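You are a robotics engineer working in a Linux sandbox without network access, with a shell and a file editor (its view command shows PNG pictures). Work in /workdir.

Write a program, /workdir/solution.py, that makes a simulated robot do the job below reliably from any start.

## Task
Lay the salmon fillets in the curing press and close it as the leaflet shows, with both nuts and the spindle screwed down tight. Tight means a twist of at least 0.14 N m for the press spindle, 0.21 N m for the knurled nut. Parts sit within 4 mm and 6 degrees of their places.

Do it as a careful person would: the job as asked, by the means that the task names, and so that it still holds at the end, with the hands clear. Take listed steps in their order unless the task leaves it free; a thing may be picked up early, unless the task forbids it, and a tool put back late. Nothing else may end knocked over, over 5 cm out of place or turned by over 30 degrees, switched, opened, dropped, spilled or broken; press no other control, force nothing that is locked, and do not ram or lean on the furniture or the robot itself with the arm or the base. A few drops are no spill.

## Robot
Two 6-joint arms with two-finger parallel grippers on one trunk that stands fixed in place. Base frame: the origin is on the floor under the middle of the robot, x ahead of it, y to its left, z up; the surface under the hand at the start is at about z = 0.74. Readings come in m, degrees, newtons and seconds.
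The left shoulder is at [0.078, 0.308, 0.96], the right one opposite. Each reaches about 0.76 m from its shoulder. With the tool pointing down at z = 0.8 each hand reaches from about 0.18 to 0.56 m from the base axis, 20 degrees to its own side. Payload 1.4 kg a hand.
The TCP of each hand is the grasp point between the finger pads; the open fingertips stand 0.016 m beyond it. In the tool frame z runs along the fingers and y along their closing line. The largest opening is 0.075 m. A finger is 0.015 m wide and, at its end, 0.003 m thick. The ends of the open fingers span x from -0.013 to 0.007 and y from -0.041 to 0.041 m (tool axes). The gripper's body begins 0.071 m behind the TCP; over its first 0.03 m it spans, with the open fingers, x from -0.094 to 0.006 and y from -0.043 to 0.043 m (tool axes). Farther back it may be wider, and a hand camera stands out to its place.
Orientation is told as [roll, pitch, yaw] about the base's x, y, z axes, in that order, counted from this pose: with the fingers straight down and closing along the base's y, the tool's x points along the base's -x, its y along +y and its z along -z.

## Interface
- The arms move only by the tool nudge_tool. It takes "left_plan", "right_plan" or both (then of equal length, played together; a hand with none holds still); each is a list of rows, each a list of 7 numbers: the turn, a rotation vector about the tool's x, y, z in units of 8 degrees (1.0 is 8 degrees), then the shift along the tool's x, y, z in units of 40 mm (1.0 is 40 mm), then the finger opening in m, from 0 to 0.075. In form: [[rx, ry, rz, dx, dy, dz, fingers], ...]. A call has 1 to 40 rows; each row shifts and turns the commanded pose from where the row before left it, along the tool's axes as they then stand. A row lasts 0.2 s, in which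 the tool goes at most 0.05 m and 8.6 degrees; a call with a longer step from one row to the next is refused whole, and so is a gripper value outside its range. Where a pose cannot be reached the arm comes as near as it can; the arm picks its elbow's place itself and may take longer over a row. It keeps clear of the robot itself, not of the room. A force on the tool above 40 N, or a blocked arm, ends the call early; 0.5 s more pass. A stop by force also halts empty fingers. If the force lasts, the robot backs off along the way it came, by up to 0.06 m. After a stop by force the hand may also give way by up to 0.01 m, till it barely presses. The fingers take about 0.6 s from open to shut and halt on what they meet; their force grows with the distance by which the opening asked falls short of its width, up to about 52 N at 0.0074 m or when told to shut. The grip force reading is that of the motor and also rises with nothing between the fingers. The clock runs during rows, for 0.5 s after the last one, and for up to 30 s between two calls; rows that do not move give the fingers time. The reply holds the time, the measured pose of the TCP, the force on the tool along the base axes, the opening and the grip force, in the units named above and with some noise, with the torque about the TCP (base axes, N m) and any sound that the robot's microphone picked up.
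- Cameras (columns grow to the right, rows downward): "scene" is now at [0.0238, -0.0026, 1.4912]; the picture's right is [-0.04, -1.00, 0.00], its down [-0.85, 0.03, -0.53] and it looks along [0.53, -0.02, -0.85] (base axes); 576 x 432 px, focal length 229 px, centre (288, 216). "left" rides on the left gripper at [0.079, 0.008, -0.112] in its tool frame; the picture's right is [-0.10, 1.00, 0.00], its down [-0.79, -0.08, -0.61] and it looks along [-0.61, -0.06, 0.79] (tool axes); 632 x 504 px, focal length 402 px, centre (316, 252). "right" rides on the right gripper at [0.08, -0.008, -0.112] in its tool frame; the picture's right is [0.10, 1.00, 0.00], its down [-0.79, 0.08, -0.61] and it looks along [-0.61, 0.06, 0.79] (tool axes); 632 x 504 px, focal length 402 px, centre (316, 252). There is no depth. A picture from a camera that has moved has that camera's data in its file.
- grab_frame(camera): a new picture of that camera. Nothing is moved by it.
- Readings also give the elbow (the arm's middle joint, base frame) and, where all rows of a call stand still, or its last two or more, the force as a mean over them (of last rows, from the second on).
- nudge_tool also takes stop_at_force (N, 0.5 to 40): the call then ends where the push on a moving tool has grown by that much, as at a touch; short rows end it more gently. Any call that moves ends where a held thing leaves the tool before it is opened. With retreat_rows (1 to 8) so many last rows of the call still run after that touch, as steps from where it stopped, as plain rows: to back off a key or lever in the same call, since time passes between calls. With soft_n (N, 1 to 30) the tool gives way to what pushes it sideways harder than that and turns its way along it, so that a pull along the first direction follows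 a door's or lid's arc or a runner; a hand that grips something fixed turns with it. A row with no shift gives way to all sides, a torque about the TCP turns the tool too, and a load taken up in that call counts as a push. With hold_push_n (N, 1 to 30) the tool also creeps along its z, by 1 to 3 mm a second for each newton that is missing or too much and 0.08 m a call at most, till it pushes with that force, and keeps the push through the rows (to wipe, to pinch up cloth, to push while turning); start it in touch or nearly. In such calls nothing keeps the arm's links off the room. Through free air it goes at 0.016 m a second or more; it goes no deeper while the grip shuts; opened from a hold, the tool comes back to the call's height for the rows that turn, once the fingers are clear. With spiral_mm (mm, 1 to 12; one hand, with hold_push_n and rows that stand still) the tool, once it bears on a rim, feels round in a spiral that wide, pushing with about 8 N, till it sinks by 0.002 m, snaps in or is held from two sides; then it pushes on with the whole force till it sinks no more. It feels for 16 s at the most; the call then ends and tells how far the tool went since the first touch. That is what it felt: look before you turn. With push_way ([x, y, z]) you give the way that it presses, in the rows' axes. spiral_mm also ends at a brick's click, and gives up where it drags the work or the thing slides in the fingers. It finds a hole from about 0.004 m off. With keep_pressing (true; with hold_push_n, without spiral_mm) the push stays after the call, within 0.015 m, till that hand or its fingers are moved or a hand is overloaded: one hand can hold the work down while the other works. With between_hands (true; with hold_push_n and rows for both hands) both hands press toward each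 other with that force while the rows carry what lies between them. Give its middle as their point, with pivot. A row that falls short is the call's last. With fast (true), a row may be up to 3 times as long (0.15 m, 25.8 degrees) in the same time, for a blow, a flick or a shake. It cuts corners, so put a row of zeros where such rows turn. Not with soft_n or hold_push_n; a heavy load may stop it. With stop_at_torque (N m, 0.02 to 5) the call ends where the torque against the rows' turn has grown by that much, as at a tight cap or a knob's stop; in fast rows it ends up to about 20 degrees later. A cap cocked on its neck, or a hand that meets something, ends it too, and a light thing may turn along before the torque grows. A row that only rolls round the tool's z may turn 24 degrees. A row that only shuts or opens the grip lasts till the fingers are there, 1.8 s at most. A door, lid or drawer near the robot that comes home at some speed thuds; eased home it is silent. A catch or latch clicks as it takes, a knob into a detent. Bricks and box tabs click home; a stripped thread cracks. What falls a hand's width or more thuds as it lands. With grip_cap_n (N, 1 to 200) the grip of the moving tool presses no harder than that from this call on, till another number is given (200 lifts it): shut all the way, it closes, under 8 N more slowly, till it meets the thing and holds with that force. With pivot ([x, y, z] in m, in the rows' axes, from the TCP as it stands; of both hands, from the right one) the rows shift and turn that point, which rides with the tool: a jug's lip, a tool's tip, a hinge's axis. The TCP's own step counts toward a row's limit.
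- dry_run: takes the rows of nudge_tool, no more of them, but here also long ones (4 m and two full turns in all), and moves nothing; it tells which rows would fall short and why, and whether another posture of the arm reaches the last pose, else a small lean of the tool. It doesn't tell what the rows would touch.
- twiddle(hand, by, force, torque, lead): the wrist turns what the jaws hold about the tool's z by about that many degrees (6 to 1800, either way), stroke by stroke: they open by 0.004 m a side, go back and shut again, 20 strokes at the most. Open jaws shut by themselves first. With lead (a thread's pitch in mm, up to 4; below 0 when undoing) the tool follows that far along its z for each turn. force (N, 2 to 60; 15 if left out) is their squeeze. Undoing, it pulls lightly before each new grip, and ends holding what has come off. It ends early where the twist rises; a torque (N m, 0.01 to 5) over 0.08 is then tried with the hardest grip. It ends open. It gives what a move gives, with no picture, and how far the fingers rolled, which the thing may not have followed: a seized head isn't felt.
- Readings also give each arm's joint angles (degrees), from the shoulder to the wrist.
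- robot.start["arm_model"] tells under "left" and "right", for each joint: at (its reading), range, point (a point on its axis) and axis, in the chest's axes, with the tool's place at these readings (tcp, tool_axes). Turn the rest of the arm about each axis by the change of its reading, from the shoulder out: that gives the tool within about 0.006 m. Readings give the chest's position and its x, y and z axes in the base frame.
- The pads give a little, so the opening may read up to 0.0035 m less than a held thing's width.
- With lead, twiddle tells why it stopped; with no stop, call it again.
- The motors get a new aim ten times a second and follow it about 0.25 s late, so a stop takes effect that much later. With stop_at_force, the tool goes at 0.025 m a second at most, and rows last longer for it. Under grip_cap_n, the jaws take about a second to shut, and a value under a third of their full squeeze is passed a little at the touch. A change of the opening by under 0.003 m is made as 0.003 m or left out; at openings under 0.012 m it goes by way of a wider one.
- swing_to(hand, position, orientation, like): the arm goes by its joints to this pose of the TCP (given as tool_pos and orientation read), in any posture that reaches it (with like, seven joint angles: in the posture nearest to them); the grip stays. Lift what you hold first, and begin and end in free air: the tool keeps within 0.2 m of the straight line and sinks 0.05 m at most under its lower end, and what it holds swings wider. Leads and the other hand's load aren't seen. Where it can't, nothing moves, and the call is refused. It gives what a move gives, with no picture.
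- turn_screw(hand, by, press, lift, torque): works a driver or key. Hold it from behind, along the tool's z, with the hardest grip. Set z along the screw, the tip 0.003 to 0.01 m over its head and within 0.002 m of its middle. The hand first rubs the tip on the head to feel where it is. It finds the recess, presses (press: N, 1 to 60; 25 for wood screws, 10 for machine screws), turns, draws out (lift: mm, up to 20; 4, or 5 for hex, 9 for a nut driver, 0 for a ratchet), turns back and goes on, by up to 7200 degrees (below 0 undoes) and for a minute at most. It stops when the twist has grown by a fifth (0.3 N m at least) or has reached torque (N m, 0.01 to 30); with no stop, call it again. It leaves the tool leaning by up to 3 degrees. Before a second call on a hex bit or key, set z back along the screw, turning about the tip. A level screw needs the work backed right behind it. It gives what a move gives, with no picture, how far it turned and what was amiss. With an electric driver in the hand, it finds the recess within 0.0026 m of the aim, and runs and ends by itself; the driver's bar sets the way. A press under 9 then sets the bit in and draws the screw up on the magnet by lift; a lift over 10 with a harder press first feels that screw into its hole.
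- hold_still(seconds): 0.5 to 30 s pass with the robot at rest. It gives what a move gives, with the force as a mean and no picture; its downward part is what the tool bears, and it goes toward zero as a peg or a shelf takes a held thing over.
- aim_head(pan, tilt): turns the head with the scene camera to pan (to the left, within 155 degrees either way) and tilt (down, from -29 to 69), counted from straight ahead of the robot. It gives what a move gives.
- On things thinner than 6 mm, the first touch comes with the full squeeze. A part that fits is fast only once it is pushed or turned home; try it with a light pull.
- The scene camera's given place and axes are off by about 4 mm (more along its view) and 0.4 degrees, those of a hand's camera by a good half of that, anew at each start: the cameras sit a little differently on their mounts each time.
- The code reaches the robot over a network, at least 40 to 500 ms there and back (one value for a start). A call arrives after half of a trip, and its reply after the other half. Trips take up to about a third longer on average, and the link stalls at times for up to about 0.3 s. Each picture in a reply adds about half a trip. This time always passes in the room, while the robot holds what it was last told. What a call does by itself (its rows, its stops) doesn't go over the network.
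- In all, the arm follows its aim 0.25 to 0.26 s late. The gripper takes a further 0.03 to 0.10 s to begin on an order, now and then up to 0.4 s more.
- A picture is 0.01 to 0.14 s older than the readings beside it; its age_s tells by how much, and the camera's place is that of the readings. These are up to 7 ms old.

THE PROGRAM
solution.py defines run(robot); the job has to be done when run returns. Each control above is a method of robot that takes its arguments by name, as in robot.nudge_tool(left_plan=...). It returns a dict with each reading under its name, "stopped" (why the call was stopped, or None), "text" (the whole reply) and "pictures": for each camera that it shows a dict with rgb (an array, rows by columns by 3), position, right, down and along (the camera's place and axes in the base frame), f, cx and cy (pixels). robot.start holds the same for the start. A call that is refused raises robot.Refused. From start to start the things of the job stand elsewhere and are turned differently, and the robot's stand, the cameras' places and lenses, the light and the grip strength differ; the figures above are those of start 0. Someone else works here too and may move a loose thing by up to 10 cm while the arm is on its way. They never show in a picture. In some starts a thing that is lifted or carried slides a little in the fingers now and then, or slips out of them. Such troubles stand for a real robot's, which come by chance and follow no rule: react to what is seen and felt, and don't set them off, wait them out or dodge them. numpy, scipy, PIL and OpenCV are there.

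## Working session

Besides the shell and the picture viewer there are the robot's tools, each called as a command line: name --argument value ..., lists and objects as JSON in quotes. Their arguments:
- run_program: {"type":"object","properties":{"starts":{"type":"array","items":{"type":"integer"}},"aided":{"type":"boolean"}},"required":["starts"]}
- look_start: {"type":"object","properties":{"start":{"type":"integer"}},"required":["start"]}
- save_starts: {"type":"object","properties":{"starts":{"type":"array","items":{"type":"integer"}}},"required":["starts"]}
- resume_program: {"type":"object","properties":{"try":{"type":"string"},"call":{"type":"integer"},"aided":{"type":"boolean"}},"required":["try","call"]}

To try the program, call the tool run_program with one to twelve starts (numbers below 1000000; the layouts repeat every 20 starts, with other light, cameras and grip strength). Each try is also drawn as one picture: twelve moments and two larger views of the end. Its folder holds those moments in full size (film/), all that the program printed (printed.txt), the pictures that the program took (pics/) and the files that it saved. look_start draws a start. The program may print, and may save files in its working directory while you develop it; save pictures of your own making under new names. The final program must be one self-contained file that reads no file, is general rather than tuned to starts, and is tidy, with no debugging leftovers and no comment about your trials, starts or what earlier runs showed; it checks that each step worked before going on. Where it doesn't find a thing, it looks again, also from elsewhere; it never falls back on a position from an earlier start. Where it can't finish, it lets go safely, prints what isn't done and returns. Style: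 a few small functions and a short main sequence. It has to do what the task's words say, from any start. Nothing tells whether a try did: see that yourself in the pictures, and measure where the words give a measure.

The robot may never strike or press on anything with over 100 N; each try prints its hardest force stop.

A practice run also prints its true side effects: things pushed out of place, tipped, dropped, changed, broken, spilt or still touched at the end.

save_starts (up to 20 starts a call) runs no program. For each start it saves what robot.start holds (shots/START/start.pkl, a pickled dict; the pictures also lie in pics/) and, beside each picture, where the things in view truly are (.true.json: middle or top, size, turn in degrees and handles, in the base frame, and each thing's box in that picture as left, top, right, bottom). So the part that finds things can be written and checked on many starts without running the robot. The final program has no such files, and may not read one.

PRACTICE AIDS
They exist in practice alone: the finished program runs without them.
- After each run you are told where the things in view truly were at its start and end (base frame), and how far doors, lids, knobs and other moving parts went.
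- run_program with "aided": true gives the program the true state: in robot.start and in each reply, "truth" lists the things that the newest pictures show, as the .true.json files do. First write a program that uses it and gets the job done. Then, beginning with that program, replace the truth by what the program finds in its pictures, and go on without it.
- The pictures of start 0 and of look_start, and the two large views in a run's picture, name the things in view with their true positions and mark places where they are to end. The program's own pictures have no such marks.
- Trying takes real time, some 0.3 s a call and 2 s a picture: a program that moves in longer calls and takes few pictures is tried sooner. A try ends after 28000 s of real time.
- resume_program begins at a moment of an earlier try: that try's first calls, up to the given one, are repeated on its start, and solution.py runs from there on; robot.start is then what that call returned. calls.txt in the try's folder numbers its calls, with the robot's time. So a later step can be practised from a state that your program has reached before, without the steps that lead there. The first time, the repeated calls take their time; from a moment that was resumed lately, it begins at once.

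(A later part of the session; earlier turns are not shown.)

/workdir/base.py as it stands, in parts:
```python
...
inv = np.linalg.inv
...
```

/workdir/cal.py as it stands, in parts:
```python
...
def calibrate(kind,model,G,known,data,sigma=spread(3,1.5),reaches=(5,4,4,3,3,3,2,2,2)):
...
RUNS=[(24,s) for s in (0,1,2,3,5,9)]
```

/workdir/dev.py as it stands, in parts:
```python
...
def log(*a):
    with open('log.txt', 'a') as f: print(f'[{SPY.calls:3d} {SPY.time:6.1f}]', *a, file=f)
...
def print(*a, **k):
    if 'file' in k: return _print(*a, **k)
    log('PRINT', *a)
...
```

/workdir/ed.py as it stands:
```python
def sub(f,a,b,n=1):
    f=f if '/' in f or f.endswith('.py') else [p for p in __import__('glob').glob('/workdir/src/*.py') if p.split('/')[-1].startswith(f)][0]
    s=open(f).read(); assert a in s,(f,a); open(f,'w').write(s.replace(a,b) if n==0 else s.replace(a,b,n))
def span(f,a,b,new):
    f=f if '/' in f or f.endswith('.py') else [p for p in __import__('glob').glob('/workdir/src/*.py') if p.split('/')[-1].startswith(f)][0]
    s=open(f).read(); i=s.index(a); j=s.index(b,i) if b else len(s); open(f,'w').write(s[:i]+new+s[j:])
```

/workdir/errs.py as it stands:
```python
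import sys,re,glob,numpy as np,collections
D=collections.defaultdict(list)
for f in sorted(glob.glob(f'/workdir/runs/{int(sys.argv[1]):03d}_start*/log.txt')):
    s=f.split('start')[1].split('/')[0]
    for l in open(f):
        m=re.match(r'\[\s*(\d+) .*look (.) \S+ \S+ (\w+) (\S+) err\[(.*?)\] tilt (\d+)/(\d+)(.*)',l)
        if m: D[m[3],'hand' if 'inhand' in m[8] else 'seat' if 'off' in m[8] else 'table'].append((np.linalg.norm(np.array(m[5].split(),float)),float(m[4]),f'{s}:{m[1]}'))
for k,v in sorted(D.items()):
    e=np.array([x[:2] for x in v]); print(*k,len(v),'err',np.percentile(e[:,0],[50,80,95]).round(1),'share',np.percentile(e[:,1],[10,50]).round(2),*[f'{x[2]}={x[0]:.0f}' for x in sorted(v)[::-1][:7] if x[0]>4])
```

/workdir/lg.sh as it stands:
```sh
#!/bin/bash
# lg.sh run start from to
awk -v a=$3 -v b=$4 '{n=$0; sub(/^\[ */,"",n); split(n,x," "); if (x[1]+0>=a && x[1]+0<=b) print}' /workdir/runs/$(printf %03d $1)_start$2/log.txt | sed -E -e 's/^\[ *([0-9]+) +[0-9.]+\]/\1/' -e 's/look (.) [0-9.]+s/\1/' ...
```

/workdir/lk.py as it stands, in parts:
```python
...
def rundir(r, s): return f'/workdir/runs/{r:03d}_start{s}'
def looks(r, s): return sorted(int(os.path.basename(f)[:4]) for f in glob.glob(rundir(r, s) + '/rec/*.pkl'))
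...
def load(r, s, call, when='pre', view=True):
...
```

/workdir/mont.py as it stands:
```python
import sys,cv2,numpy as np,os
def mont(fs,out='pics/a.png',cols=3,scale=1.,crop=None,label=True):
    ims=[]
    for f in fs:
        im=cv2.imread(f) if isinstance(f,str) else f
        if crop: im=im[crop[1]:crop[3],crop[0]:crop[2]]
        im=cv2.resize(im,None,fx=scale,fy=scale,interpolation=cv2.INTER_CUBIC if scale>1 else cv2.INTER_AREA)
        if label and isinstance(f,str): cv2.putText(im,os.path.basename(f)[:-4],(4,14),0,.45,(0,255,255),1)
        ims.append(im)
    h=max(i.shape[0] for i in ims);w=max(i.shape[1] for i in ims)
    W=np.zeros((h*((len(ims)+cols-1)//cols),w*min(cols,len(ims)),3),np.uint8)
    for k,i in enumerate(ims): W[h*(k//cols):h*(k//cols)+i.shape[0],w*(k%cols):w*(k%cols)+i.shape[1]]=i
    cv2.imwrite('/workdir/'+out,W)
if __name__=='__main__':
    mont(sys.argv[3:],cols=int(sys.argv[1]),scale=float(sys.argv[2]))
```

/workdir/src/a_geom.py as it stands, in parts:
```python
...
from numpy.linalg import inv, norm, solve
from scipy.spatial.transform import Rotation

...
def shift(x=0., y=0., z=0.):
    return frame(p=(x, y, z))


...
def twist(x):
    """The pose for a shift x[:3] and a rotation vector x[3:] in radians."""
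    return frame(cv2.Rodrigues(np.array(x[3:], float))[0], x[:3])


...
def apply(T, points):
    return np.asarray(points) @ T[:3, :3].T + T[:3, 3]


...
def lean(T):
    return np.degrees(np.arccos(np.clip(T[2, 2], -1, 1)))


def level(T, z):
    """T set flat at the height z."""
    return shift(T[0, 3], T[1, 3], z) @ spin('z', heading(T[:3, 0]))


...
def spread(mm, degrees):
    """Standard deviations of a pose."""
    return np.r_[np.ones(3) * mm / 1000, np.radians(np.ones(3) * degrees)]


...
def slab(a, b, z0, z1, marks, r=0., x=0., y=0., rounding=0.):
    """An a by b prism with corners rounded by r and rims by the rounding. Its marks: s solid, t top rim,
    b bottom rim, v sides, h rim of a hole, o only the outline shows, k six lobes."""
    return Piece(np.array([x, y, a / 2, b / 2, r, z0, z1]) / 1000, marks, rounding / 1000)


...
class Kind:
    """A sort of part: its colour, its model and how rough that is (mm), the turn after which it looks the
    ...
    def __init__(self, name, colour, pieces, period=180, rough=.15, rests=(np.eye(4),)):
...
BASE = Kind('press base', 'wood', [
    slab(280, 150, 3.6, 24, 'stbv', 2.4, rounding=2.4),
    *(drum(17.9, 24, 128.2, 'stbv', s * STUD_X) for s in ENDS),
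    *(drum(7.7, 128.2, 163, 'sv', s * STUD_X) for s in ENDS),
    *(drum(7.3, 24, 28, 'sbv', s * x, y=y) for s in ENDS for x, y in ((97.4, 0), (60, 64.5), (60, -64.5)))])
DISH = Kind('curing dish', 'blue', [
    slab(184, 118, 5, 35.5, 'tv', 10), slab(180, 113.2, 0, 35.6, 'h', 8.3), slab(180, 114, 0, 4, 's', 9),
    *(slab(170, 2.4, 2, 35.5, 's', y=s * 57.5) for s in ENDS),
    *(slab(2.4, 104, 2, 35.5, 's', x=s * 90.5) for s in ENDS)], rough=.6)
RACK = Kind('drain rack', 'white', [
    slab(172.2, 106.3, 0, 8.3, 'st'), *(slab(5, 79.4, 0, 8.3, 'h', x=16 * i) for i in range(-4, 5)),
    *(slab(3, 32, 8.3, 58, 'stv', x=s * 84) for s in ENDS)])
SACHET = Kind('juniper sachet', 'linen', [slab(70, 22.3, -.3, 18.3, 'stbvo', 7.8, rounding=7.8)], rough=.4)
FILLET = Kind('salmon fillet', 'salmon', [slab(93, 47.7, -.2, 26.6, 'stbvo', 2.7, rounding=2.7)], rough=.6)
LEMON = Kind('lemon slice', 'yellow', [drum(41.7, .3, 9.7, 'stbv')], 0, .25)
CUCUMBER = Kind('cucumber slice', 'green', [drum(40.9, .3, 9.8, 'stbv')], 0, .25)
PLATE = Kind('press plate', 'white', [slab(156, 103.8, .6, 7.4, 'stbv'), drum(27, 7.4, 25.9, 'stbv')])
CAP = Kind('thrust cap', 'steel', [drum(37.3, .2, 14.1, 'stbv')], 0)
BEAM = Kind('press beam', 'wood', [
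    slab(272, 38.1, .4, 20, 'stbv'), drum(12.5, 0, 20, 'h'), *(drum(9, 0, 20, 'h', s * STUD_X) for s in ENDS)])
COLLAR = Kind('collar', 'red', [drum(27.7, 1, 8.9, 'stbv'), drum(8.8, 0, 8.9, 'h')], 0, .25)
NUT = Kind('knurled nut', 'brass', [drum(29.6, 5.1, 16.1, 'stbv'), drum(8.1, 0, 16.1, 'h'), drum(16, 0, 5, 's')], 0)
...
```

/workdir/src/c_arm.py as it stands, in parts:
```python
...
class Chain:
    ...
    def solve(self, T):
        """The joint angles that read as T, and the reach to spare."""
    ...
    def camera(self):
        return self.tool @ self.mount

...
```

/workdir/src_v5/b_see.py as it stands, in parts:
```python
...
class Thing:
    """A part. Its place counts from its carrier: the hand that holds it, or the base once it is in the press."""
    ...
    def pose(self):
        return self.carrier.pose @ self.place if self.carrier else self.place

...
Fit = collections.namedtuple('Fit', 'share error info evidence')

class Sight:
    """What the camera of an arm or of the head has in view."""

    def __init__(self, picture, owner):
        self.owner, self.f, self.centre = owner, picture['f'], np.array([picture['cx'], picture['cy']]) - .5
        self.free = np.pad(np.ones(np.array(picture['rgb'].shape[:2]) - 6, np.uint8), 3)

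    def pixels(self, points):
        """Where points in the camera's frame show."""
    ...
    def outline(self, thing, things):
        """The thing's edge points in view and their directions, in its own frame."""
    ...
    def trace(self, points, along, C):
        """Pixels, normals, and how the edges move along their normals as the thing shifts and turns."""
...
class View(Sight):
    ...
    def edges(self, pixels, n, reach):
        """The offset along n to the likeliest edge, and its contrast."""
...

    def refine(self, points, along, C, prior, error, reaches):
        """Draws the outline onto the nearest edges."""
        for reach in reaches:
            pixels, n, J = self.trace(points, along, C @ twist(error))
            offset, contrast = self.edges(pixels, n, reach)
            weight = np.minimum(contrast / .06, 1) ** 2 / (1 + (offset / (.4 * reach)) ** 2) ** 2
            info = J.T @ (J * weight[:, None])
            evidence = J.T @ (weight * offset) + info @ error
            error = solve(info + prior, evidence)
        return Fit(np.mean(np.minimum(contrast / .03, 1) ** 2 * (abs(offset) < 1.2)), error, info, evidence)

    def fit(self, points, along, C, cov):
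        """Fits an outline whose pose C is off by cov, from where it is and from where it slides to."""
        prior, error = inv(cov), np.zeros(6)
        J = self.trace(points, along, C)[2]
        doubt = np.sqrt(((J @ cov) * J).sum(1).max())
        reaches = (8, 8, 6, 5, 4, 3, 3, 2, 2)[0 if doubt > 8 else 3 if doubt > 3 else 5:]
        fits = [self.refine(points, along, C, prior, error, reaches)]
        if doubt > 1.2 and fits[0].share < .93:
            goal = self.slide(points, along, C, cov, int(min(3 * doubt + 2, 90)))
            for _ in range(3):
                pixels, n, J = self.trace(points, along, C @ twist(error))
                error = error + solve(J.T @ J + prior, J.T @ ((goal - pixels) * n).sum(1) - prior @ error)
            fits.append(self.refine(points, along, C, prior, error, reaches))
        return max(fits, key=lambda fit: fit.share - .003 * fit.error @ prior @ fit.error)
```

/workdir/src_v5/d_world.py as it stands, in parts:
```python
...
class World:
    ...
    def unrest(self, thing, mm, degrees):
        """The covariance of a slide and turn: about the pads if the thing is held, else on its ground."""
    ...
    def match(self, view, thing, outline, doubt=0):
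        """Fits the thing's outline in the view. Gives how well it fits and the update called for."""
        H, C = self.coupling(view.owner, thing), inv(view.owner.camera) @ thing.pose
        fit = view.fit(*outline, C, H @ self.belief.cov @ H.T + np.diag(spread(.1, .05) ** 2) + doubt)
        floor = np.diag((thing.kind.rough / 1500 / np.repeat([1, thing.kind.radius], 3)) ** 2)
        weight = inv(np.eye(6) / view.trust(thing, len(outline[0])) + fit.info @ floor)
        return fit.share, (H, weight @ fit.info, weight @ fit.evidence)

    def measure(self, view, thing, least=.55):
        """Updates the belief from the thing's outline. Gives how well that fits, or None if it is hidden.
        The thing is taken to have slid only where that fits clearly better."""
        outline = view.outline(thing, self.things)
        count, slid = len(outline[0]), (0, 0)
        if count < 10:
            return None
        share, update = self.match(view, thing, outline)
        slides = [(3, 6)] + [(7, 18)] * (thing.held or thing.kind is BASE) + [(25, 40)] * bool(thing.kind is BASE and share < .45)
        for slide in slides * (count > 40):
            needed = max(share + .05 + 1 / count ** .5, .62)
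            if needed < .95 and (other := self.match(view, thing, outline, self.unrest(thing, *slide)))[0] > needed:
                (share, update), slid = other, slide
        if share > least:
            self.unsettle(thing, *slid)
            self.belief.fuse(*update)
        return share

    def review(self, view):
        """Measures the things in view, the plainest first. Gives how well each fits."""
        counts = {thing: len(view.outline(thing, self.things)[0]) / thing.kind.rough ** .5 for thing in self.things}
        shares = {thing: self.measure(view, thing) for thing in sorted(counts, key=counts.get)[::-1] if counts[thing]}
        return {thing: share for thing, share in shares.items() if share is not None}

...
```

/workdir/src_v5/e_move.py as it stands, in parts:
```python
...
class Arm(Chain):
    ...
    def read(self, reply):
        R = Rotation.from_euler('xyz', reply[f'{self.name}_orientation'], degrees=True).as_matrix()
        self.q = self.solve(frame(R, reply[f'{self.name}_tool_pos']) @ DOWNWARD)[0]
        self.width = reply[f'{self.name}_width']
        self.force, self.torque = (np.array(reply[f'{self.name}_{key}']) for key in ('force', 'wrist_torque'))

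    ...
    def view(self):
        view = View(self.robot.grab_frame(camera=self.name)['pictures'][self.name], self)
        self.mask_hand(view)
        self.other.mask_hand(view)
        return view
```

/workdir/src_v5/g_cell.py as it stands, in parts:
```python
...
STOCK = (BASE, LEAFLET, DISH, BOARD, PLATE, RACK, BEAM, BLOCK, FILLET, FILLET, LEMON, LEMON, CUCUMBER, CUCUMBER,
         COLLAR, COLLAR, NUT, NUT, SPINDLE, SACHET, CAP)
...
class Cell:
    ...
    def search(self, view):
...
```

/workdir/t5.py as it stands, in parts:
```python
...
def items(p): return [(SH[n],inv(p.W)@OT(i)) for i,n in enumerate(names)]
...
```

```bash
cd /workdir && ./lg.sh 24 9 140 193 | tail -42; cat > t38.py <<'E'
import re,glob,numpy as np
E=[]
for d in sorted(glob.glob('runs/024_start*')):
    L=[l for l in open(d+'/log.txt')]
    for i,l in enumerate(L):
        m=re.match(r'\[\s*(\d+) .*look (.) \S+ \S+ (\w+) (\S+) err\[(.*?)\] tilt (\d+)/(\d+)(.*)',l)
        if m and abs(int(m[6])-int(m[7]))>7 and m[3]!='spindl' and m[3]!='sachet': E.append(f"{d[14:]}:{m[1]}{m[2]} {m[3]} {m[6]}/{m[7]}")
print(*E,sep=' | ')
E
python3 t38.py; grep -a -A6 "TAKE lemon" runs/024_start3/log.txt | cut -c1-110 | head -16
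```

```text
173 r w74.9 rack 0.87 err[-0 -1 0] tilt 4/4 inhand [-90.1 -0.9 36.7] off [1.3 0.4 37.2] turn -0.1 lean 3.9
175 l w31.2 rack 0.94 err[0 -0 2] tilt 1/0 inhand [-89.2 -1.1 37.4] off [2.2 0.5 33.6] turn -0.5 lean 0.8
176 r w74.9 rack 0.99 err[0 -1 1] tilt 0/0 inhand [-90.7 -1.5 38.3] off [0.9 0.8 32.5] turn -0.4 lean 0.2
178 trim [0.8 -0.9 5.5]3.2 -> [0.3 0.2 2.6]1.5 2 calls
180 l w31.4 rack 0.83 err[0 -2 -3] tilt 1/1 inhand [-91.7 -2 34.4] off [1.8 1.7 29.5] turn -0.1 lean 1.2
181 r w74.9 rack 0.98 err[1 -0 -1] tilt 1/1 inhand [-90.8 -2.3 33.5] off [3.1 1.5 33.2] turn -0.5 lean 1.4
183 l w31.4 rack 0.92 err[1 -1 3] tilt 1/0 inhand [-91 -2.1 32.3] off [3.4 1 34.7] turn -0.5 lean 0.6
184 r w74.9 rack 0.99 err[0 -1 0] tilt 0/0 inhand [-91.5 -2.4 32.8] off [2.8 1.6 32.3] turn -0.7 lean 0.4
186 trim [1.5 -2.8 5.7]5.0 -> [-1 -0.8 0.6]1.3 2 calls
187 l w31.4 rack 0.99 err[-0 -1 1] tilt 0/0 inhand [-91.3 -2.3 32.5] off [1.6 -0.6 36.8] turn -0.0 lean 0.3
188 r w74.9 rack 0.97 err[-0 -1 0] tilt 0/0 inhand [-91.6 -2.5 32.9] off [1.4 -0.4 36.2] turn -0.1 lean 0.4
189 trim [-0.4 -1.3 1.8]1.8 -> [0.1 0.4 1 ]0.9 1 calls
191 l w31.7 rack 0.37 err[2 1 -28] tilt 4/12 inhand [-91.7 -2.5 32.9] off [14.4 1.2 19.7] turn 0.2 lean 3.7 | low: rack0.4
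192 r w74.9 rack 0.74 err[2 -13 -6] tilt 24/17 inhand [-105 -4 0.6] off [-5.7 3.4 48.3] turn -0.8 lean 23.7
192 PRINT drain rack: the drain rack does not go down
192 SPOT [395 300 740] 179 1s
193 PRINT drain rack: the left arm has no clear way
193 SPOT [395 300 740] 179 1s
193 PRINT drain rack: the left arm has no clear way
193 SPOT [395 300 740] 179 1s
193 PRINT drain rack: the left arm has no clear way
193 SPOT [395 300 740] 179 1s
193 PRINT drain rack: the left arm has no clear way
193 SPOT [395 300 740] 179 1s
193 PRINT drain rack: the left arm has no clear way
193 SPOT [395 300 740] 179 1s
193 PRINT drain rack: the left arm has no clear way
193 SPOT [395 300 740] 179 1s
193 PRINT drain rack: the left arm has no clear way
193 SPOT [395 300 740] 179 2s
193 PRINT drain rack: the left arm has no clear way
193 SPOT [395 300 740] 179 1s
193 PRINT drain rack: the left arm has no clear way
193 SPOT [395 300 740] 179 1s
193 PRINT drain rack: the left arm has no clear way
193 SPOT [395 300 740] 179 1s
193 PRINT drain rack: the left arm has no clear way
193 SPOT [395 300 740] 179 1s
193 PRINT drain rack: the left arm has no clear way
193 FAILED the drain rack is not in its place
193 Traceback (most recent call last):
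193 END cpu 81
1:509l fillet 4/25 | 1:513l fillet 4/17 | 1:515l fillet 0/17 | 1:516r fillet 7/17 | 1:518l fillet 1/16 | 1:519r fillet 1/16 | 2:312r lemon 22/10 | 2:316r lemon 1/31 | 2:644l collar 12/0 | 2:655l collar 11/1 | 2:656r collar 12/1 | 9:191l rack 4/12
[315  573.7] TAKE lemon [ 463.  -334.2  748.3] right  cost 1.2 tilt 30 swing 0 open 55 at [0. 0. 6.]
[317  577.5] look r 0.2s w54.0 lemon 0.88 err[ 0. -1. -0.] tilt 0/0 | low: spindl0.2
[319  580.4] look r 0.2s w54.0 lemon 0.89 err[ 0. -1. -0.] tilt 0/0 | low:
[320  582.4] trim [-0.5  2.2 -0.9]2.4 -> [0.1 0.8 0.3]1.0 1 calls
[323  586.7] look r 1.4s w39.6 lemon 0.73 err[ 1. -1. -0.] tilt 1/0 inhand [ 6.1 -0.  19.1] | low:
[327  595.5] look r 0.6s w39.6 lemon 0.73 err[ 1. -0.  0.] tilt 0/1 inhand [ 5.9  0.2 19.5] off [ 0.5 -1.  24.
[327  595.5] view l lemon dist 0.35 az 115 el 21 1s
--
[355  646.5] TAKE lemon [ 389.1 -431.9  740.1] right  cost 1.4 tilt 30 swing 0 open 64 at [0. 0. 6.]
[357  650.6] look r 0.2s w62.5 lemon 0.78 err[ 0. -0. -0.] tilt 0/0 | low:
[359  653.7] look r 0.2s w62.5 lemon 0.87 err[ 0. -0. -0.] tilt 0/0 | low:
[362  659.1] look r 0.2s w39.6 lemon 0.84 err[ 0. -1. -0.] tilt 0/0 inhand [ 5.1  0.  18.4] | low:
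[366  667.8] look r 0.5s w39.6 lemon 0.93 err[-0. -0.  1.] tilt 4/3 inhand [ 7.5 -0.1 20.3] off [-2.2 -0.4 24.
[366  667.8] view l lemon dist 0.35 az 144 el 30 1s
[368  672.6] look r 0.4s w39.6 lemon 0.86 err[0. 0. 1.] tilt 4/3 inhand [ 7.3 -0.  20.5] off [-2.1 -0.8 24.8] 
```

```bash
cd /workdir && cat > t38.py <<'E'
import re,glob,numpy as np,collections
D=collections.defaultdict(list)
for d in sorted(glob.glob('runs/024_start*')):
    L=[l for l in open(d+'/log.txt')]
    for i,l in enumerate(L):
        m=re.search(r'TAKE (\w+) .*(left|right).* open (\d+)',l)
        if m:
            for k in L[i+1:i+4]:
                w=re.search(r'look (.) \S+ w(\S+)',k)
                if w: D[int(m[3])].append(f"{w[2]}"); break
for k in sorted(D): print(k,*D[k])
E
python3 t38.py; grep -a -h -B1 -A3 "grip_cap_n': 4" runs/024_start2/calls_full.txt | sed -E 's/.*(time: [0-9.]+).*(left_width[^|]*\|[^|]*).*(right_width[^|]*\|[^|]*).*/\1 \2 \3/' | cut -c1-160 | head -24
```

```text
24 25.0 24.5 24.0 24.5 24.3 24.1 24.1 24.3 24.1 25.0 24.0
25 25.4 25.3 24.8 25.2
26 27.2 27.0
29 28.8 39.0
34 42.3 48.0 33.1
35 35.5
40 39.2 48.1
41 40.8 40.8 42.3 41.0 41.0 40.7 40.7 41.4 40.7
43 42.9 42.6 42.5 42.8 42.9 42.9 42.9 42.8
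44 45.0 45.1 48.1 44.1
50 49.7 50.0 50.0 50.0
51 49.9 50.8 51.0 51.1 49.6
52 53.0 52.7 52.2 53.5
54 54.0 53.7 54.0 54.0 54.3 54.0 53.6 53.8 53.8 53.8
55 54.0 55.6 54.0 53.7 54.0 54.0 55.6 54.0 55.7 56.0
58 58.7
59 58.6 58.8
61 60.2 61.1 59.9 61.0 61.7
63 62.4 63.0 62.9 62.2 63.1
64 63.1 62.5
66 65.9
70 69.9 69.6 70.0 69.9 69.1 69.0
72 72.2 72.2
    taken
248 nudge_tool {'right_plan': 2, 'grip_cap_n': 4} 
time: 509.2 left_width: 0.0751 | left_grasp_force: 0.1  right_width: 0.0402 | right_grasp_force: 4.5 
249 nudge_tool {'right_plan': 7} 
time: 511.5 left_width: 0.0751 | left_grasp_force: 0.0  right_width: 0.0402 | right_grasp_force: 5.5 
--
time: 595.7 left_width: 0.0751 | left_grasp_force: 0.0  right_width: 0.054 | right_grasp_force: 0.0 
296 nudge_tool {'right_plan': 2, 'grip_cap_n': 4} 
time: 599.0 left_width: 0.0751 | left_grasp_force: 0.1  right_width: 0.0362 | right_grasp_force: 15.6 
297 nudge_tool {'right_plan': 7} 
time: 601.4 left_width: 0.0751 | left_grasp_force: 0.1  right_width: 0.0362 | right_grasp_force: 6.7 
--
time: 680.4 left_width: 0.0751 | left_grasp_force: 0.1  right_width: 0.054 | right_grasp_force: 0.0 
331 nudge_tool {'right_plan': 2, 'grip_cap_n': 4} 
time: 683.1 left_width: 0.0751 | left_grasp_force: 0.0  right_width: 0.0397 | right_grasp_force: 4.0 
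332 nudge_tool {'right_plan': 7} 
time: 685.4 left_width: 0.0751 | left_grasp_force: 0.0  right_width: 0.0397 | right_grasp_force: 3.2 
--
    taken
367 nudge_tool {'right_plan': 2, 'grip_cap_n': 4} 
time: 754.6 left_width: 0.0751 | left_grasp_force: 0.0  right_width: 0.0392 | right_grasp_force: 5.7 
368 nudge_tool {'right_plan': 7} 
time: 756.9 left_width: 0.0751 | left_grasp_force: 0.1  right_width: 0.0392 | right_grasp_force: 6.4 
--
```

```bash
cd /workdir && python3 errs.py 24 | grep seat | cut -c1-150; grep -a -h SEATED runs/024_start*/log.txt | sed -E 's/^\[[^]]*\] //; s/\[ +/[/; s/ +/ /g' | awk '!s[$0]++' | grep -v -E "nut|collar" | tr '\n' '|' | sed 's/SEATED //g; s/turn /t/g; s/lean /l/g' | cut -c1-4200
```

```text
beam seat 10 err [1.  1.4 1.4] share [0.95 0.98]
cap seat 10 err [2.1 3.  3.2] share [0.82 0.88]
collar seat 16 err [1.  1.4 1.5] share [0.9  0.96]
cucumb seat 24 err [0.5 1.  1. ] share [0.89 0.95]
dish seat 35 err [ 4.2 10.  13.9] share [0.64 0.76] 9:111=14 9:114=14 9:67=14 1:76=11 1:73=11 5:68=10 5:72=10
fillet seat 48 err [1.4 2.8 4.1] share [0.78 0.91] 0:179=6 1:496=4 1:475=4
lemon seat 20 err [0.  1.  1.1] share [0.88 0.93]
nut seat 31 err [1.4 1.7 2.2] share [0.97 0.99]
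plate seat 10 err [0.  0.2 1. ] share [0.8  0.86]
rack seat 10 err [0. 1. 1.] share [0.94 0.96]
sachet seat 29 err [5.9 7.6 9.2] share [0.78 0.89] 1:587=9 1:589=9 1:596=9 1:585=9 1:583=9 1:591=8 1:593=7
spindl seat 44 err [13.5 14.5 14.5] share [0.52 0.59] 3:1450=15 3:1315=14 3:1410=14 3:1278=14 3:1416=14 3:1303=14 3:1233=14
dish [-1.1 -1.1 -0. ] t-0.3 l0.3|rack [0.7 0.2 0.2] t-0.2 l0.0|fillet [0.8 1.2 -0.1] t-0.2 l0.1|NOT fillet [1.3 2.8 -0. ] t-3.5 l0.8|fillet [2.8 0.5 0.2] t-1.3 l0.1|sachet [-1. 0.3 0.4] t-0.1 l0.0|fillet [-0.1 -1.6 -0.3] t-1.9 l1.5|fillet [3.3 1.2 0.2] t-1.4 l0.3|cucumb [-0.1 -0.3 0.1] t-0.2 l0.4|lemon [-0.7 -1. 0.3] t0.0 l0.2|lemon [-0.6 -2. 0.3] t0.2 l0.1|cucumb [-0.5 -0.8 0.3] t0.4 l0.3|cucumb [0.1 0. 0.3] t-0.1 l0.2|lemon [-0.4 -0.6 0.4] t0.0 l0.4|lemon [-0.7 -2. 0.3] t0.2 l0.1|plate [1. -1. 0.] t-0.1 l0.1|cap [0.1 -0.3 2. ] t-0.3 l0.3|beam [-0.2 0.4 -0. ] t0.1 l0.2|NOT dish [1.8 -2. 1.2] t-0.1 l2.6|NOT dish [-2.9 -1.9 1.6] t-0.0 l2.4|dish [-0.9 1.1 -0.2] t0.9 l0.8|rack [-0.4 -1.3 -0. ] t-0.1 l0.1|NOT fillet [-1.7 3.4 -0.5] t-0.2 l1.2|fillet [1.2 1.2 0. ] t0.0 l0.2|fillet [0.5 -2.6 0.1] t0.5 l0.1|NOT sachet [2.2 2.8 0.4] t0.0 l0.1|NOT sachet [-0.2 -5.1 2.5] t0.2 l0.6|sachet [-0.8 -1.4 1.8] t-0.4 l0.2|NOT fillet [5.4 2.8 0.2] t-0.4 l1.1|NOT fillet [4.7 3.4 0.7] t-1.0 l1.0|NOT fillet [-2. -2.2 0.2] t-0.9 l0.1|NOT fillet [5.6 7.9 -0.3] t0.7 l3.9|NOT fillet [4.2 8.3 -1.5] t-8.0 l0.5|fillet [-0.4 -1.5 0.2] t-0.1 l0.2|NOT fillet [0.1 -4.5 -0.3] t1.7 l1.2|NOT fillet [0.1 -3.4 0.1] t1.2 l1.2|fillet [-0. 0. 0.3] t0.2 l0.1|NOT sachet [-4.2 -4. 4.2] t-4.5 l13.4|NOT sachet [-4.2 -4.7 3.5] t-4.6 l13.4|NOT sachet [-5.2 -9.7 7.7] t-0.0 l10.9|NOT sachet [-5.1 -9.7 7.9] t-0.2 l10.7|NOT sachet [-5.9 -10.4 8. ] t-0.3 l10.6|NOT sachet [-5.8 -10.4 8.1] t-0.3 l10.6|NOT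 sachet [-5. -9.2 8.1] t-0.3 l10.6|sachet [-0.4 -1.8 0.2] t-0.5 l0.1|NOT cucumb [1.3 -2.7 0.3] t-0.2 l0.2|cucumb [0. -0.4 0.3] t-0.0 l0.3|lemon [0.1 -2.3 0.4] t-0.0 l0.2|lemon [-1.6 1.2 0.4] t0.2 l0.2|cucumb [-1.4 0.7 0.4] t-0.3 l0.3|cucumb [0.2 -0.2 0.4] t-0.0 l0.3|lemon [0.1 -1.8 0.7] t-0.0 l0.3|lemon [-1.5 1.5 0.6] t0.2 l0.1|plate [-0.8 1.1 -0.1] t-0.2 l0.2|cap [-0.5 0.1 1.8] t-0.0 l0.2|beam [0.8 -0.6 -0.2] t-0.0 l0.1|dish [-1.2 -0.8 -0.4] t0.3 l0.2|rack [-0. 0. 0.1] t0.0 l0.0|fillet [-0.5 -0.5 -0. ] t1.0 l0.1|fillet [-1.7 1.1 -0.2] t0.0 l0.0|sachet [-1.1 -0.3 0.2] t0.3 l0.1|fillet [-0.5 -0.8 0. ] t0.8 l0.5|fillet [-1.5 1.3 -0.1] t0.3 l0.1|cucumb [-1.8 0.5 0.2] t0.2 l0.2|lemon [0.7 1.7 -0.2] t-0.1 l3.9|lemon [-1.1 0.3 0.5] t-0.1 l0.2|cucumb [-0.6 -0.3 0.3] t0.1 l0.4|cucumb [-1.7 0.6 0.4] t0.2 l0.5|lemon [0.2 1.6 -0.2] t-0.1 l3.7|lemon [-1.2 0.5 0.4] t-0.0 l0.3|plate [-0.8 -0.8 -0.1] t-0.1 l0.1|cap [-0.7 0.7 2. ] t-0.4 l0.2|beam [-0.9 0.3 -0.3] t-0.0 l0.1|dish [-0.5 0.9 0.4] t0.3 l0.6|rack [-0.5 -1.3 0. ] t0.4 l0.1|fillet [-0.1 0.5 -0.1] t1.6 l0.0|fillet [0.7 -1.4 -0.3] t0.4 l0.0|sachet [-0.4 -0.5 0.1] t-0.2 l0.1|fillet [-1.2 -0.1 -0.8] t1.6 l2.0|fillet [1.1 -1. -0.2] t1.6 l0.4|cucumb [0.6 -0.4 0. ] t0.1 l0.1|lemon [-0.2 -0.1 0.3] t-0.1 l0.4|lemon [-0.7 1.1 0.3] t0.2 l0.3|cucumb [-0.3 0.2 0.2] t-0.1 l0.3|cucumb [0.5 0.5 0. ] t-0.1 l1.3|lemon [-0.1 0.3 0.2] t-0.5 l0.5|lemon [-1. 1.5 0.4] t0.2 l0.4|plate [0.2 -1. -0.2] t-0.0 l0.0|cap [-0.2 -0.4 1.8] t-0.3 l0.3|beam [-0.5 0.5 -0.5] t0.0 l0.0|spindl [-0.7 3. -7.2] t20.9 l0.2|NOT dish [5.5 0.7 1.8] t-0.0 l1.6|NOT dish [-9.6 -1.9 3.7] t-0.1 l3.0|dish [-0.8 -0.9 -0.3] t-0.1 l0.1|rack [-0.2 -1.4 -0. ] t0.0 l0.1|fillet [0.3 -0.9 0. ] t0.8 l0.2|fillet [-0.2 1.7 -0. ] t0.9 l0.1|sachet [-0.1 -0.9 0.3] t-0.2 l0.1|fillet [0.5 -1. -0.1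] t0.8 l0.3|fillet [0.3 2.4 -0.1] t1.0 l0.2|cucumb [-0.7 -0.6 0.2] t-0.1 l0.2|lemon [-1.3 -0. 0.3] t-0.1 l0.2|lemon [0.9 -0.9 0.4] t-0.0 l0.2|cucumb [-0.3 1. 0.2] t0.3 l0.4|cucumb [-1. -0.7 0.3] t-0.1 l0.4|lemon [-1.3 -0.1 0.4] t-0.1 l0.2|lemon [1. -0.7 0.4] t-0.0 l0.2|plate [-0.9 -0. -0.2] t-0.1 l0.1|cap [0.4 -0.9 2. ] t-0.0 l0.1|beam [-0.7 -0.2 -0.1] t0.1 l0.1|NOT dish [-8.4 -3. 1.8] t-1.2 l3.3|dish [-0.3 -1.8 -0.1] t0.2 l1.7|
```

```bash
cd /workdir && cat cal.py | cut -c1-200 && cat t36.py | cut -c1-200 && python3 - <<'E'
import json
t=json.load(open('/workdir/shots/0/pics/000_scene.true.json'))
t=t if isinstance(t,list) else t.get('things',t)
for x in t:
    if 'fillet' in x['name'] or 'sachet' in x['name'] or 'lemon' in x['name']: print(x)
E
```

```text
"""shape calibration on recorded looks"""
from lk import *
def gather(kind, runs, least=.6, most=60, far=.46, pick=None, count=30):
    out=[]
    for r,s in runs:
        for call in looks(r,s):
            R=recd(r,s,call)
            for i,sh in R['shares'].items():
                if STOCK[i] is kind and sh>least and (pick is None or pick(R,i)): out.append((r,s,call,i))
    np.random.default_rng(0).shuffle(out); res=[]
    for r,s,call,i in out:
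        cell,arm,v,R=load(r,s,call,'post'); t=cell.stock[i]
        if norm(t.pose[:3,3]-arm.camera[:3,3])>far or len(v.outline(t,cell.world.things)[0])<count: continue
        o=type('O',(),{})(); o.camera=arm.camera.copy(); v.owner=o; v.grain=None
        res.append((v,Thing(kind,t.pose.copy()),[Thing(x.kind,x.pose.copy()) for x in cell.world.things if x is not t],(r,s,call),t.pose.copy()))
        if len(res)>=most: break
    return res
def outl(view,thing,others,R,k=None):
    pose=thing.pose; C=inv(view.owner.camera)@pose
    points,along,n1,n2=(R[:,i:i+3] for i in (0,3,6,9)); rays=inv(C)[:3,3]-points
    first,second=(rays*n1).sum(1)>0,(rays*n2).sum(1)>0
    out=np.where((first==second)[:,None],n1+n2,np.cross(along,rays)); out*=(np.sign((out*(n1+n2)).sum(1))/(norm(out,axis=1)+1e-9))[:,None]
    points=points+out*R[:,13:]
    if k is not None: return points[k]
    k=np.flatnonzero(np.where(R[:,12]>0,first!=second,first|second))
    cells=np.round(view.pixels(apply(C,points[k]))/2.5).astype(int)@[1,9999]; k=k[np.unique(cells,return_index=True)[1]]
    if thing.kind is SPINDLE: k=k[~thing.kind.hides(inv(C)[:3,3],(points+.0025*out-rays)[k])]
    k=k[view.visible(apply(pose,points[k]),others+[thing]*(not R[0,12]))]
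    return k,points[k],along[k]
def calibrate(kind,model,G,known,data,sigma=spread(3,1.5),reaches=(5,4,4,3,3,3,2,2,2)):
    G=dict(G); keys=list(G); g0=np.array([G[k] for k in keys],float); ng=len(keys)
    rows=lambda p:np.array([r for piece in p for r in edges_of(*piece)])
    for v,t,others,tag,T0 in data: t.place=T0.copy()
    for it,reach in enumerate(reaches):
        M=model(**G); R=rows(M); dR={}
        kind.solids=np.array([p.size for p in M if 's' in p.marks]); kind.faces=[faces_of(s) for s in kind.solids]; kind.edges=R
        ids=np.concatenate([[j]*len(edges_of(*p)) for j,p in enumerate(M)])
        for j,key in enumerate(keys):
            for e in (.003,-.003):
                r2=rows(model(**{**G,key:G[key]+e}))
                if r2.shape==R.shape: dR[j]=(r2,e); break
        H=np.diag([1/known.get(k,3)**2 if it>0 else 1e6 for k in keys]); b=-H@(np.array([G[k] for k in keys])-g0); keep=[]; res=[]; sh=[]
        for v,t,others,tag,T0 in data:
            k,P,D=outl(v,t,others,R)
            if len(k)<8: keep.append(None); continue
            C=inv(v.owner.camera)@t.pose; u,n,J=v.trace(P,D,C); d,c=v.edges(u,n,reach)
            w=np.minimum(c/.06,1)**2/(1+(d/(.4*reach))**2)**2*min(1,60/len(k))
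            S=np.zeros((len(k),ng))
            for j,(r2,e) in dR.items(): S[:,j]=(((outl(v,t,others,r2,k)-P)/e)*J[:,:3]).sum(1)
            pr=np.diag(sigma**-2.); A=J.T@(J*w[:,None])+pr; B=J.T@(S*w[:,None]); g=J.T@(w*d)-pr@untwist(inv(T0)@t.pose)
            H=H+S.T@(S*w[:,None])-B.T@solve(A,B); b=b+S.T@(w*d)-B.T@solve(A,g); keep.append((A,B,g))
            res.append(np.c_[ids[k],d,c]); sh.append(np.mean(np.minimum(c/.03,1)**2*(abs(d)<1.2)))
        dx=solve(H,b)
        for j,k in enumerate(keys): G[k]+=dx[j]
        for (v,t,*_),x in zip(data,keep):
            if x: t.place=t.place@twist(solve(x[0],x[2]-x[1]@dx))
    res=np.vstack(res)
    print(kind.name,len(data),{k:round(float(v),1) for k,v in G.items()},'share',round(np.mean(sh),3))
    print('  ',' '.join(f'{j}: n{(res[:,0]==j).sum()} med{np.median(abs(res[(res[:,0]==j)&(res[:,2]>.03),1])):.2f} c{np.mean(res[res[:,0]==j,2]>.03):.2f};' for j in np.unique(res[:,0]).astype(int)))
    return G
def sheet(data,n=8,size=420,cols=4):
    ims=[]
    for v,t,others,tag,_ in data[:n]:
        u=v.project(apply(t.pose,v.outline(t,others+[t])[0])); a=np.clip(u.min(0)-8,0,None).astype(int); b=np.minimum(u.max(0)+8,[632,504]).astype(int); S=size/(b-a).max()
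        im=cv2.resize((255*(v.rgb[a[1]:b[1],a[0]:b[0],::-1]/255)**.7).astype(np.uint8),None,fx=S,fy=S,interpolation=cv2.INTER_CUBIC)
        for p in (u-a+.5)*S-.5: cv2.circle(im,tuple(int(x) for x in p.round()),1,(0,255,0),-1)
        cv2.putText(im,str(tag),(4,14),0,.45,(0,255,255),1); ims.append(im)
    mont(ims,cols=cols)
RUNS=[(24,s) for s in (0,1,2,3,5,9)]
from cal import *
data=gather(FILLET,RUNS,.6,90,pick=lambda R,i:R['post']['things'][i][1]!='base')
G=calibrate(FILLET,lambda l,w,z0,z1,r,e:[slab(l,w,z0,z1,'stbvo',r,rounding=e)],dict(l=93,w=47.7,z0=-.2,z1=26.6,r=3.5,e=2.7),{},data)
cell=None
sel=[]
for s,c in ((1,200),(1,206),(1,209),(1,207),(2,143),(5,182),(3,174),(0,179)):
    if c in looks(24,s):
        cell,arm,v,R=load(24,s,c,'post'); t=max((x for x in cell.world.of(FILLET)),key=lambda x:len(v.outline(x,cell.world.things)[0]))
        o=type('O',(),{})(); o.camera=arm.camera.copy(); v.owner=o
        sel.append((v,Thing(FILLET,t.pose.copy()),[Thing(x.kind,x.pose.copy()) for x in cell.world.things if x is not t],(s,c),None))
sheet(sel,8,400)
{'name': 'salmon fillet', 'centre': [0.419, -0.144, 0.761], 'size': [0.049, 0.096, 0.026], 'yaw': -96.0, 'tilt': 0, 'foot_top_z': [0.748, 0.774], 'box': [316, 218, 330, 244]}
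{'name': 'lemon slice', 'centre': [0.6, -0.437, 0.745], 'size': [0.042, 0.041, 0.01], 'yaw': -83.0, 'tilt': 0, 'foot_top_z': [0.74, 0.75], 'box': [384, 187, 393, 196]}
{'name': 'salmon fillet', 'centre': [0.426, -0.273, 0.761], 'size': [0.049, 0.096, 0.026], 'yaw': -150.0, 'tilt': 0, 'foot_top_z': [0.748, 0.774], 'box': [344, 216, 372, 239]}
{'name': 'lemon slice', 'centre': [0.347, -0.438, 0.745], 'size': [0.042, 0.041, 0.01], 'yaw': 117.0, 'tilt': 0, 'foot_top_z': [0.74, 0.75], 'box': [401, 242, 414, 254]}
{'name': 'juniper sachet', 'centre': [0.367, 0.023, 0.749], 'size': [0.022, 0.07, 0.018], 'yaw': -174.0, 'tilt': 0, 'foot_top_z': [0.74, 0.758], 'box': [267, 242, 287, 251]}
```

```bash
cd /workdir && cat > t39.py <<'E'
from cal import *
import re
def logged(r,s,name):
    for l in open(rundir(r,s)+'/log.txt'):
        m=re.match(r'\[\s*(\d+) .*look (.) .*? '+name+r' (\S+) err\[(.*?)\] tilt (\d+)/(\d+)',l)
        if m: yield int(m[1]),m[2],np.array(m[4].split(),float)/1000,int(m[5]),int(m[6]),float(m[3])
cases=[]
for r,s in RUNS:
    have=set(looks(r,s))
    for call,a,err,te,tt,sh in logged(r,s,'fillet'):
        if call in have and tt<=2 and te<=3 and sh>.5 and norm(err)<.012:
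            cell,arm,v,R=load(r,s,call,'post')
            i=[i for i,x in R['shares'].items() if STOCK[i] is FILLET and abs(x-sh)<.006]
            if len(i)!=1: continue
            t=cell.stock[i[0]]; v.grain=v.grain.astype(np.float32); v.rgb=None
            cases.append((r,s,call,i[0],v,shift(*-err)@level(t.pose,t.pose[2,3]),'own' if t.carrier is arm else 'wit' if t.held else 'lie'))
print(collections.Counter(c[-1] for c in cases))
V={'old':[slab(93, 47.7, -.2, 26.6, 'stbvo', 2.7, rounding=2.7)],
'cal':[slab(94, 48.3, -.5, 26.7, 'stbvo', 5.6, rounding=3.9)],
'true r6':[slab(96, 49, 0, 26.3, 'stbvo', 6, rounding=6)],
'true r9/5':[slab(96, 49, 0, 26.3, 'stbvo', 9, rounding=5)],
'true r12/5':[slab(96, 49, 0, 26.3, 'stbvo', 12, rounding=5)],
'r10/8':[slab(96, 49, -.5, 26.7, 'stbvo', 10, rounding=8)],
'cal nob':[slab(94, 48.3, -.5, 26.7, 'stvo', 5.6, rounding=3.9)],
}
for name,pieces in V.items():
    FILLET.__init__('salmon fillet','salmon',pieces,rough=.6); E=collections.defaultdict(list)
    for r,s,call,i,v,T,cls in cases:
        cell,arm,_,_=load(r,s,call,'post',False); t=cell.stock[i]; w=cell.world; v.owner=arm
        t.place=inv(t.carrier.pose)@T if t.carrier else T
        o=v.outline(t,w.things)
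        if len(o[0])<30: continue
        cov=w.unrest(t,3,4)+np.diag(spread(.3,.3)**2) if cls=='own' else np.diag(spread((3,3,1),(1,1,3))**2)
        fit=v.fit(*o,inv(arm.camera)@t.pose,cov); E[cls].append((norm(fit.error[:2])*1000,np.degrees(norm(fit.error[3:])),fit.share))
    print(f'{name:11s}',*(f"| {k} {np.percentile(np.array(e)[:,0],[50,80,95]).round(1)} {np.percentile(np.array(e)[:,1],[50,90]).round(1)} {np.array(e)[:,2].mean():.2f}" for k,e in sorted(E.items())))
E
python3 t39.py
```

```text
Counter({'lie': 77, 'own': 61, 'wit': 41})
old         | lie [1.4 2.2 4.1] [1.  1.8] 0.89 | own [2.7 5.1 7.4] [1.1 2. ] 0.86 | wit [1.1 1.6 2.1] [0.8 1.8] 0.93
cal         | lie [1.5 2.5 4.8] [1.  1.7] 0.89 | own [2.  5.2 7.3] [1.2 2.5] 0.86 | wit [1.  1.4 1.7] [0.9 1.6] 0.92
true r6     | lie [2.4 3.3 5.4] [1.2 2.9] 0.87 | own [1.7 3.  6.7] [1.4 4.2] 0.85 | wit [1.  1.8 3.1] [1.3 2.6] 0.92
true r9/5   | lie [2.  3.1 5.8] [1.  2.4] 0.89 | own [1.7 4.  6.2] [1.3 2.5] 0.86 | wit [0.9 1.4 2.3] [1.1 2. ] 0.94
true r12/5  | lie [1.6 3.  4.4] [1.  2.3] 0.88 | own [2.3 3.8 5.1] [1.4 2.3] 0.86 | wit [1.2 2.1 3.4] [1.4 2.3] 0.91
r10/8       | lie [2.2 3.5 6.1] [1.2 2.7] 0.83 | own [2.3 4.6 6.2] [1.9 6.2] 0.80 | wit [1.8 2.7 3.5] [1.4 2.7] 0.89
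cal nob     | lie [1.7 3.1 4.5] [0.8 1.5] 0.91 | own [1.9 5.3 6.9] [1.1 1.9] 0.88 | wit [0.9 1.5 1.7] [0.8 1.5] 0.95
```

```bash
cd /workdir && python3 - <<'E'
s=open('t39.py').read()
head=s[:s.index("V={'old'")]; tail=s[s.index("for name,pieces in V.items()"):]
open('t40.py','w').write(head+'''
data=[]
for r,s,call,i,v,T,cls in cases:
    cell,arm,_,_=load(r,s,call,'post',False); t=cell.stock[i]
    v2=copy.copy(v); o=type('O',(),{})(); o.camera=arm.camera.copy(); v2.owner=o
    data.append((v2,Thing(FILLET,T.copy()),[Thing(x.kind,x.pose.copy()) for x in cell.world.things if x is not t],(r,s,call),T.copy()))
one=lambda l,w,z0,z1,r,e:[slab(l,w,z0,z1,'stbvo',r,rounding=e)]
two=lambda l,w,z1,r,e,l2,w2,z0,r2,e2,l3,w3,r3:[slab(l,w,0,z1,'sto',r,rounding=e),slab(l2,w2,z0,26,'bo',r2,rounding=e2),slab(l3,w3,6,20,'vo',r3)]
G=calibrate(FILLET,one,dict(l=95,w=48.5,z0=-.2,z1=26.6,r=8,e=4),{},data,spread(.6,1),(6,6,5,5,4,4,3,3,3))
H=calibrate(FILLET,two,dict(l=95,w=48.5,z1=26.6,r=9,e=4,l2=95,w2=48.5,z0=-.2,r2=9,e2=4,l3=95,w3=48.5,r3=8),{},data,spread(.6,1),(6,6,5,5,4,4,3,3,3))
V={'one':one(**G),'two':two(**H)}
'''+tail)
E
python3 t40.py
```

```text
Counter({'lie': 77, 'own': 61, 'wit': 41})
salmon fillet 179 {'l': 94.3, 'w': 47.9, 'z0': -0.0, 'z1': 26.7, 'r': 7.2, 'e': 3.4} share 0.863
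   0: n15441 med0.34 c0.95;
salmon fillet 179 {'l': 92.3, 'w': 47.1, 'z1': 26.8, 'r': 7.9, 'e': 2.8, 'l2': 93.9, 'w2': 48.3, 'z0': 0.9, 'r2': 8.2, 'e2': 1.6, 'l3': 94.8, 'w3': 46.5, 'r3': 4.9} share 0.888
   0: n8700 med0.25 c0.98; 1: n4148 med0.33 c0.94; 2: n1592 med0.40 c0.89;
one         | lie [1.4 2.1 5.4] [0.9 2. ] 0.90 | own [3.  4.9 6.5] [1.2 2.1] 0.89 | wit [1.  1.3 1.8] [0.8 1.7] 0.92
two         | lie [0.9 1.8 4.3] [0.8 1.6] 0.92 | own [2.4 4.  5.1] [1.2 1.7] 0.91 | wit [0.9 1.2 1.5] [0.9 1.7] 0.95
```

```bash
cd /workdir && cp -r src src_v6 && python3 - <<'E'
from ed import *
sub('a_',"FILLET = Kind('salmon fillet', 'salmon', [slab(93, 47.7, -.2, 26.6, 'stbvo', 2.7, rounding=2.7)], rough=.6)",
"""FILLET = Kind('salmon fillet', 'salmon', [
    slab(93, 47.2, 0, 26.8, 'stvo', 7.9, rounding=2.8), slab(94, 48.3, .9, 26, 'bo', 8.2, rounding=1.6)], rough=.7)""")
sub('a_',"from scipy.spatial.transform import Rotation","from scipy.spatial import KDTree\nfrom scipy.spatial.transform import Rotation")
span('b_',"    def refine(","    def fit(",'''    def refine(self, points, along, C, prior, error, reaches):
        """Draws the outline onto the nearest edges. Lines of it that fall together count only once."""
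        for reach in reaches:
            pixels, n, J = self.trace(points, along, C @ twist(error))
            offset, contrast = self.edges(pixels, n, reach)
            weight = np.minimum(contrast / .06, 1) ** 2 / (1 + (offset / (.4 * reach)) ** 2) ** 2
            info = J.T @ (J * weight[:, None])
            evidence = J.T @ (weight * offset) + info @ error
            error = solve(info + prior, evidence)
        alone = min(1, crowd(self.pixels(apply(C, points))) / crowd(pixels))
        return Fit(alone * np.mean(np.minimum(contrast / .03, 1) ** 2 * (abs(offset) < 1.2)), error, info, evidence)

''')
sub('b_','''class Sight:''','''def crowd(pixels):
    """How closely points lie together in a picture."""
    return np.exp(-(KDTree(pixels).query(pixels, 8)[0] / 5) ** 2).sum()


class Sight:''')
sub('d_','''        floor = np.diag((thing.kind.rough / 1500 / np.repeat([1, thing.kind.radius], 3)) ** 2)
''','''        ray = np.r_[inv(C)[:3, 3] / norm(C[:3, 3]), 0, 0, 0]
        floor = (thing.kind.rough / 1500) ** 2 * (np.diag(np.repeat([1, thing.kind.radius ** -2], 3)) + 36 * np.outer(ray, ray))
''')
sub('d_','''        """Fits the thing's outline in the view. Gives how well it fits and the update called for."""''',
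'''        """Fits the thing's outline in the view. Gives how well it fits and the update called for,
        which is no surer than the model is true, least of all along the line of sight."""''')
sub('d_','''        slides = [(3, 6)] + [(7, 18)] * (thing.held or thing.kind is BASE) + [(25, 40)] * bool(thing.kind is BASE and share < .45)
        for slide in slides * (count > 40):
            needed = max(share + .05 + 1 / count ** .5, .62)
''','''        slides = {(3, 6): True, (7, 18): thing.held or thing.kind is BASE, (20, 8): thing.kind is BEAM,
                  (25, 40): thing.kind is BASE and share < .45}
        for slide in (slide for slide, likely in slides.items() if likely and count > 40):
            needed = max(share + .03 + thing.kind.rough / 8 + 1 / count ** .5, .62)
''')
E
cat lib.py | head -12 | cut -c1-200; cat > t41.py <<'E'
from lk import *
import re
K={'fillet':FILLET,'lemon':LEMON,'collar':COLLAR,'nut':NUT,'cucumb':CUCUMBER,'cap':CAP,'beam':BEAM,'sachet':SACHET,'rack':RACK,'plate':PLATE,'dish':DISH}
D=collections.defaultdict(list); t0=time.time()
for s in (0,1,2,3,5):
    have=set(looks(24,s))
    for l in open(rundir(24,s)+'/log.txt'):
        m=re.match(r'\[\s*(\d+) .*look (.) \S+ \S+ (\w+) (\S+) err\[(.*?)\] tilt (\d+)/(\d+) inhand',l)
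        if m and int(m[1]) in have and m[3] in sys.argv[1:]:
            cell,arm,v,R=load(24,s,int(m[1]),'post',False); t=next(a.load for a in cell.arms if a.load); true=apply(t.pose,t.kind.box[0])-np.array(m[5].split(),float)/1000
            cell,arm,v,R=load(24,s,int(m[1]),'pre'); sh=cell.world.review(v).get(t,-1)
            e=norm(apply(t.pose,t.kind.box[0])-true)*1000; D[m[3],t.carrier is arm].append((norm(np.array(m[5].split(),float)),e,abs(int(m[6])-int(m[7])),abs(lean(t.pose)-int(m[7])),float(m[4]),sh))
            if max(D[m[3],t.carrier is arm][-1][2:4])>7: print(s,m[1],m[3],np.array(D[m[3],t.carrier is arm][-1]).round(2))
for k,v in sorted(D.items()): v=np.array(v); print(k,len(v),'err',*np.percentile(v[:,:2],[50,90],0).T.round(1),'tilt',*np.percentile(v[:,2:4],[50,90],0).T.round(1),'share',v[:,4:].mean(0).round(2))
print(time.time()-t0)
E
python3 t41.py lemon collar fillet
```

```text
import os,sys,pickle,json,glob,time
for f in sorted(glob.glob('/workdir/src/*.py')): exec(compile(open(f).read(),f,'exec'))
np.set_printoptions(precision=3,suppress=True,linewidth=170)
from mont import mont
import base as B_
def pics(run):
    L=[e for e in pickle.load(open(f'{run}/log.pkl','rb')) if e['kind']=='pic']
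    for e in L: e['cam']['rgb']=cv2.imread(f"{run}/{e['file']}")[...,::-1].copy()
    return L
def truth(L):
    out=[]
    for e in L:
1 509 fillet [20.98 20.14 21.   21.03  0.73  0.81]
1 513 fillet [14.76 15.14 13.   13.56  0.9   0.87]
1 515 fillet [17.72 16.06 17.   15.6   0.95  0.86]
1 516 fillet [ 3.16 11.75 10.   14.9   0.9   0.89]
1 518 fillet [ 8.12 11.24 15.   13.71  0.78  0.88]
1 519 fillet [ 8.12  2.99 15.    0.2   0.67  0.78]
2 298 lemon [ 8.06 12.01  5.   10.64  0.7   0.68]
2 312 lemon [16.64 11.39 12.    9.22  0.87  0.68]
2 316 lemon [17.06 17.13 30.   29.8   0.98  0.97]
2 644 collar [ 5.2   0.34 12.    0.92  0.86  0.69]
2 655 collar [13.19 12.45 10.    0.51  0.72  0.54]
2 656 collar [16.28 16.63 11.   10.93  0.83  0.92]
('collar', False) 67 err [ 1.4 10.7] [ 1.4 10.7] tilt [1. 7.] [0.7 6.5] share [0.77 0.76]
('collar', True) 85 err [ 1.7 10.7] [ 1.7 10.6] tilt [1.  6.6] [0.7 6. ] share [0.79 0.78]
('fillet', False) 54 err [1.4 3.3] [1.5 3.7] tilt [0.5 2. ] [0.5 1.9] share [0.87 0.78]
('fillet', True) 87 err [2.  6.4] [1.8 5.2] tilt [0.  2.4] [0.6 2.7] share [0.86 0.86]
('lemon', False) 36 err [1.  2.6] [1.  2.3] tilt [1.  1.5] [0.7 1.8] share [0.83 0.82]
('lemon', True) 60 err [1.4 3.5] [1.3 3.8] tilt [1. 4.] [0.6 4.3] share [0.82 0.81]
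123.8123459815979
```

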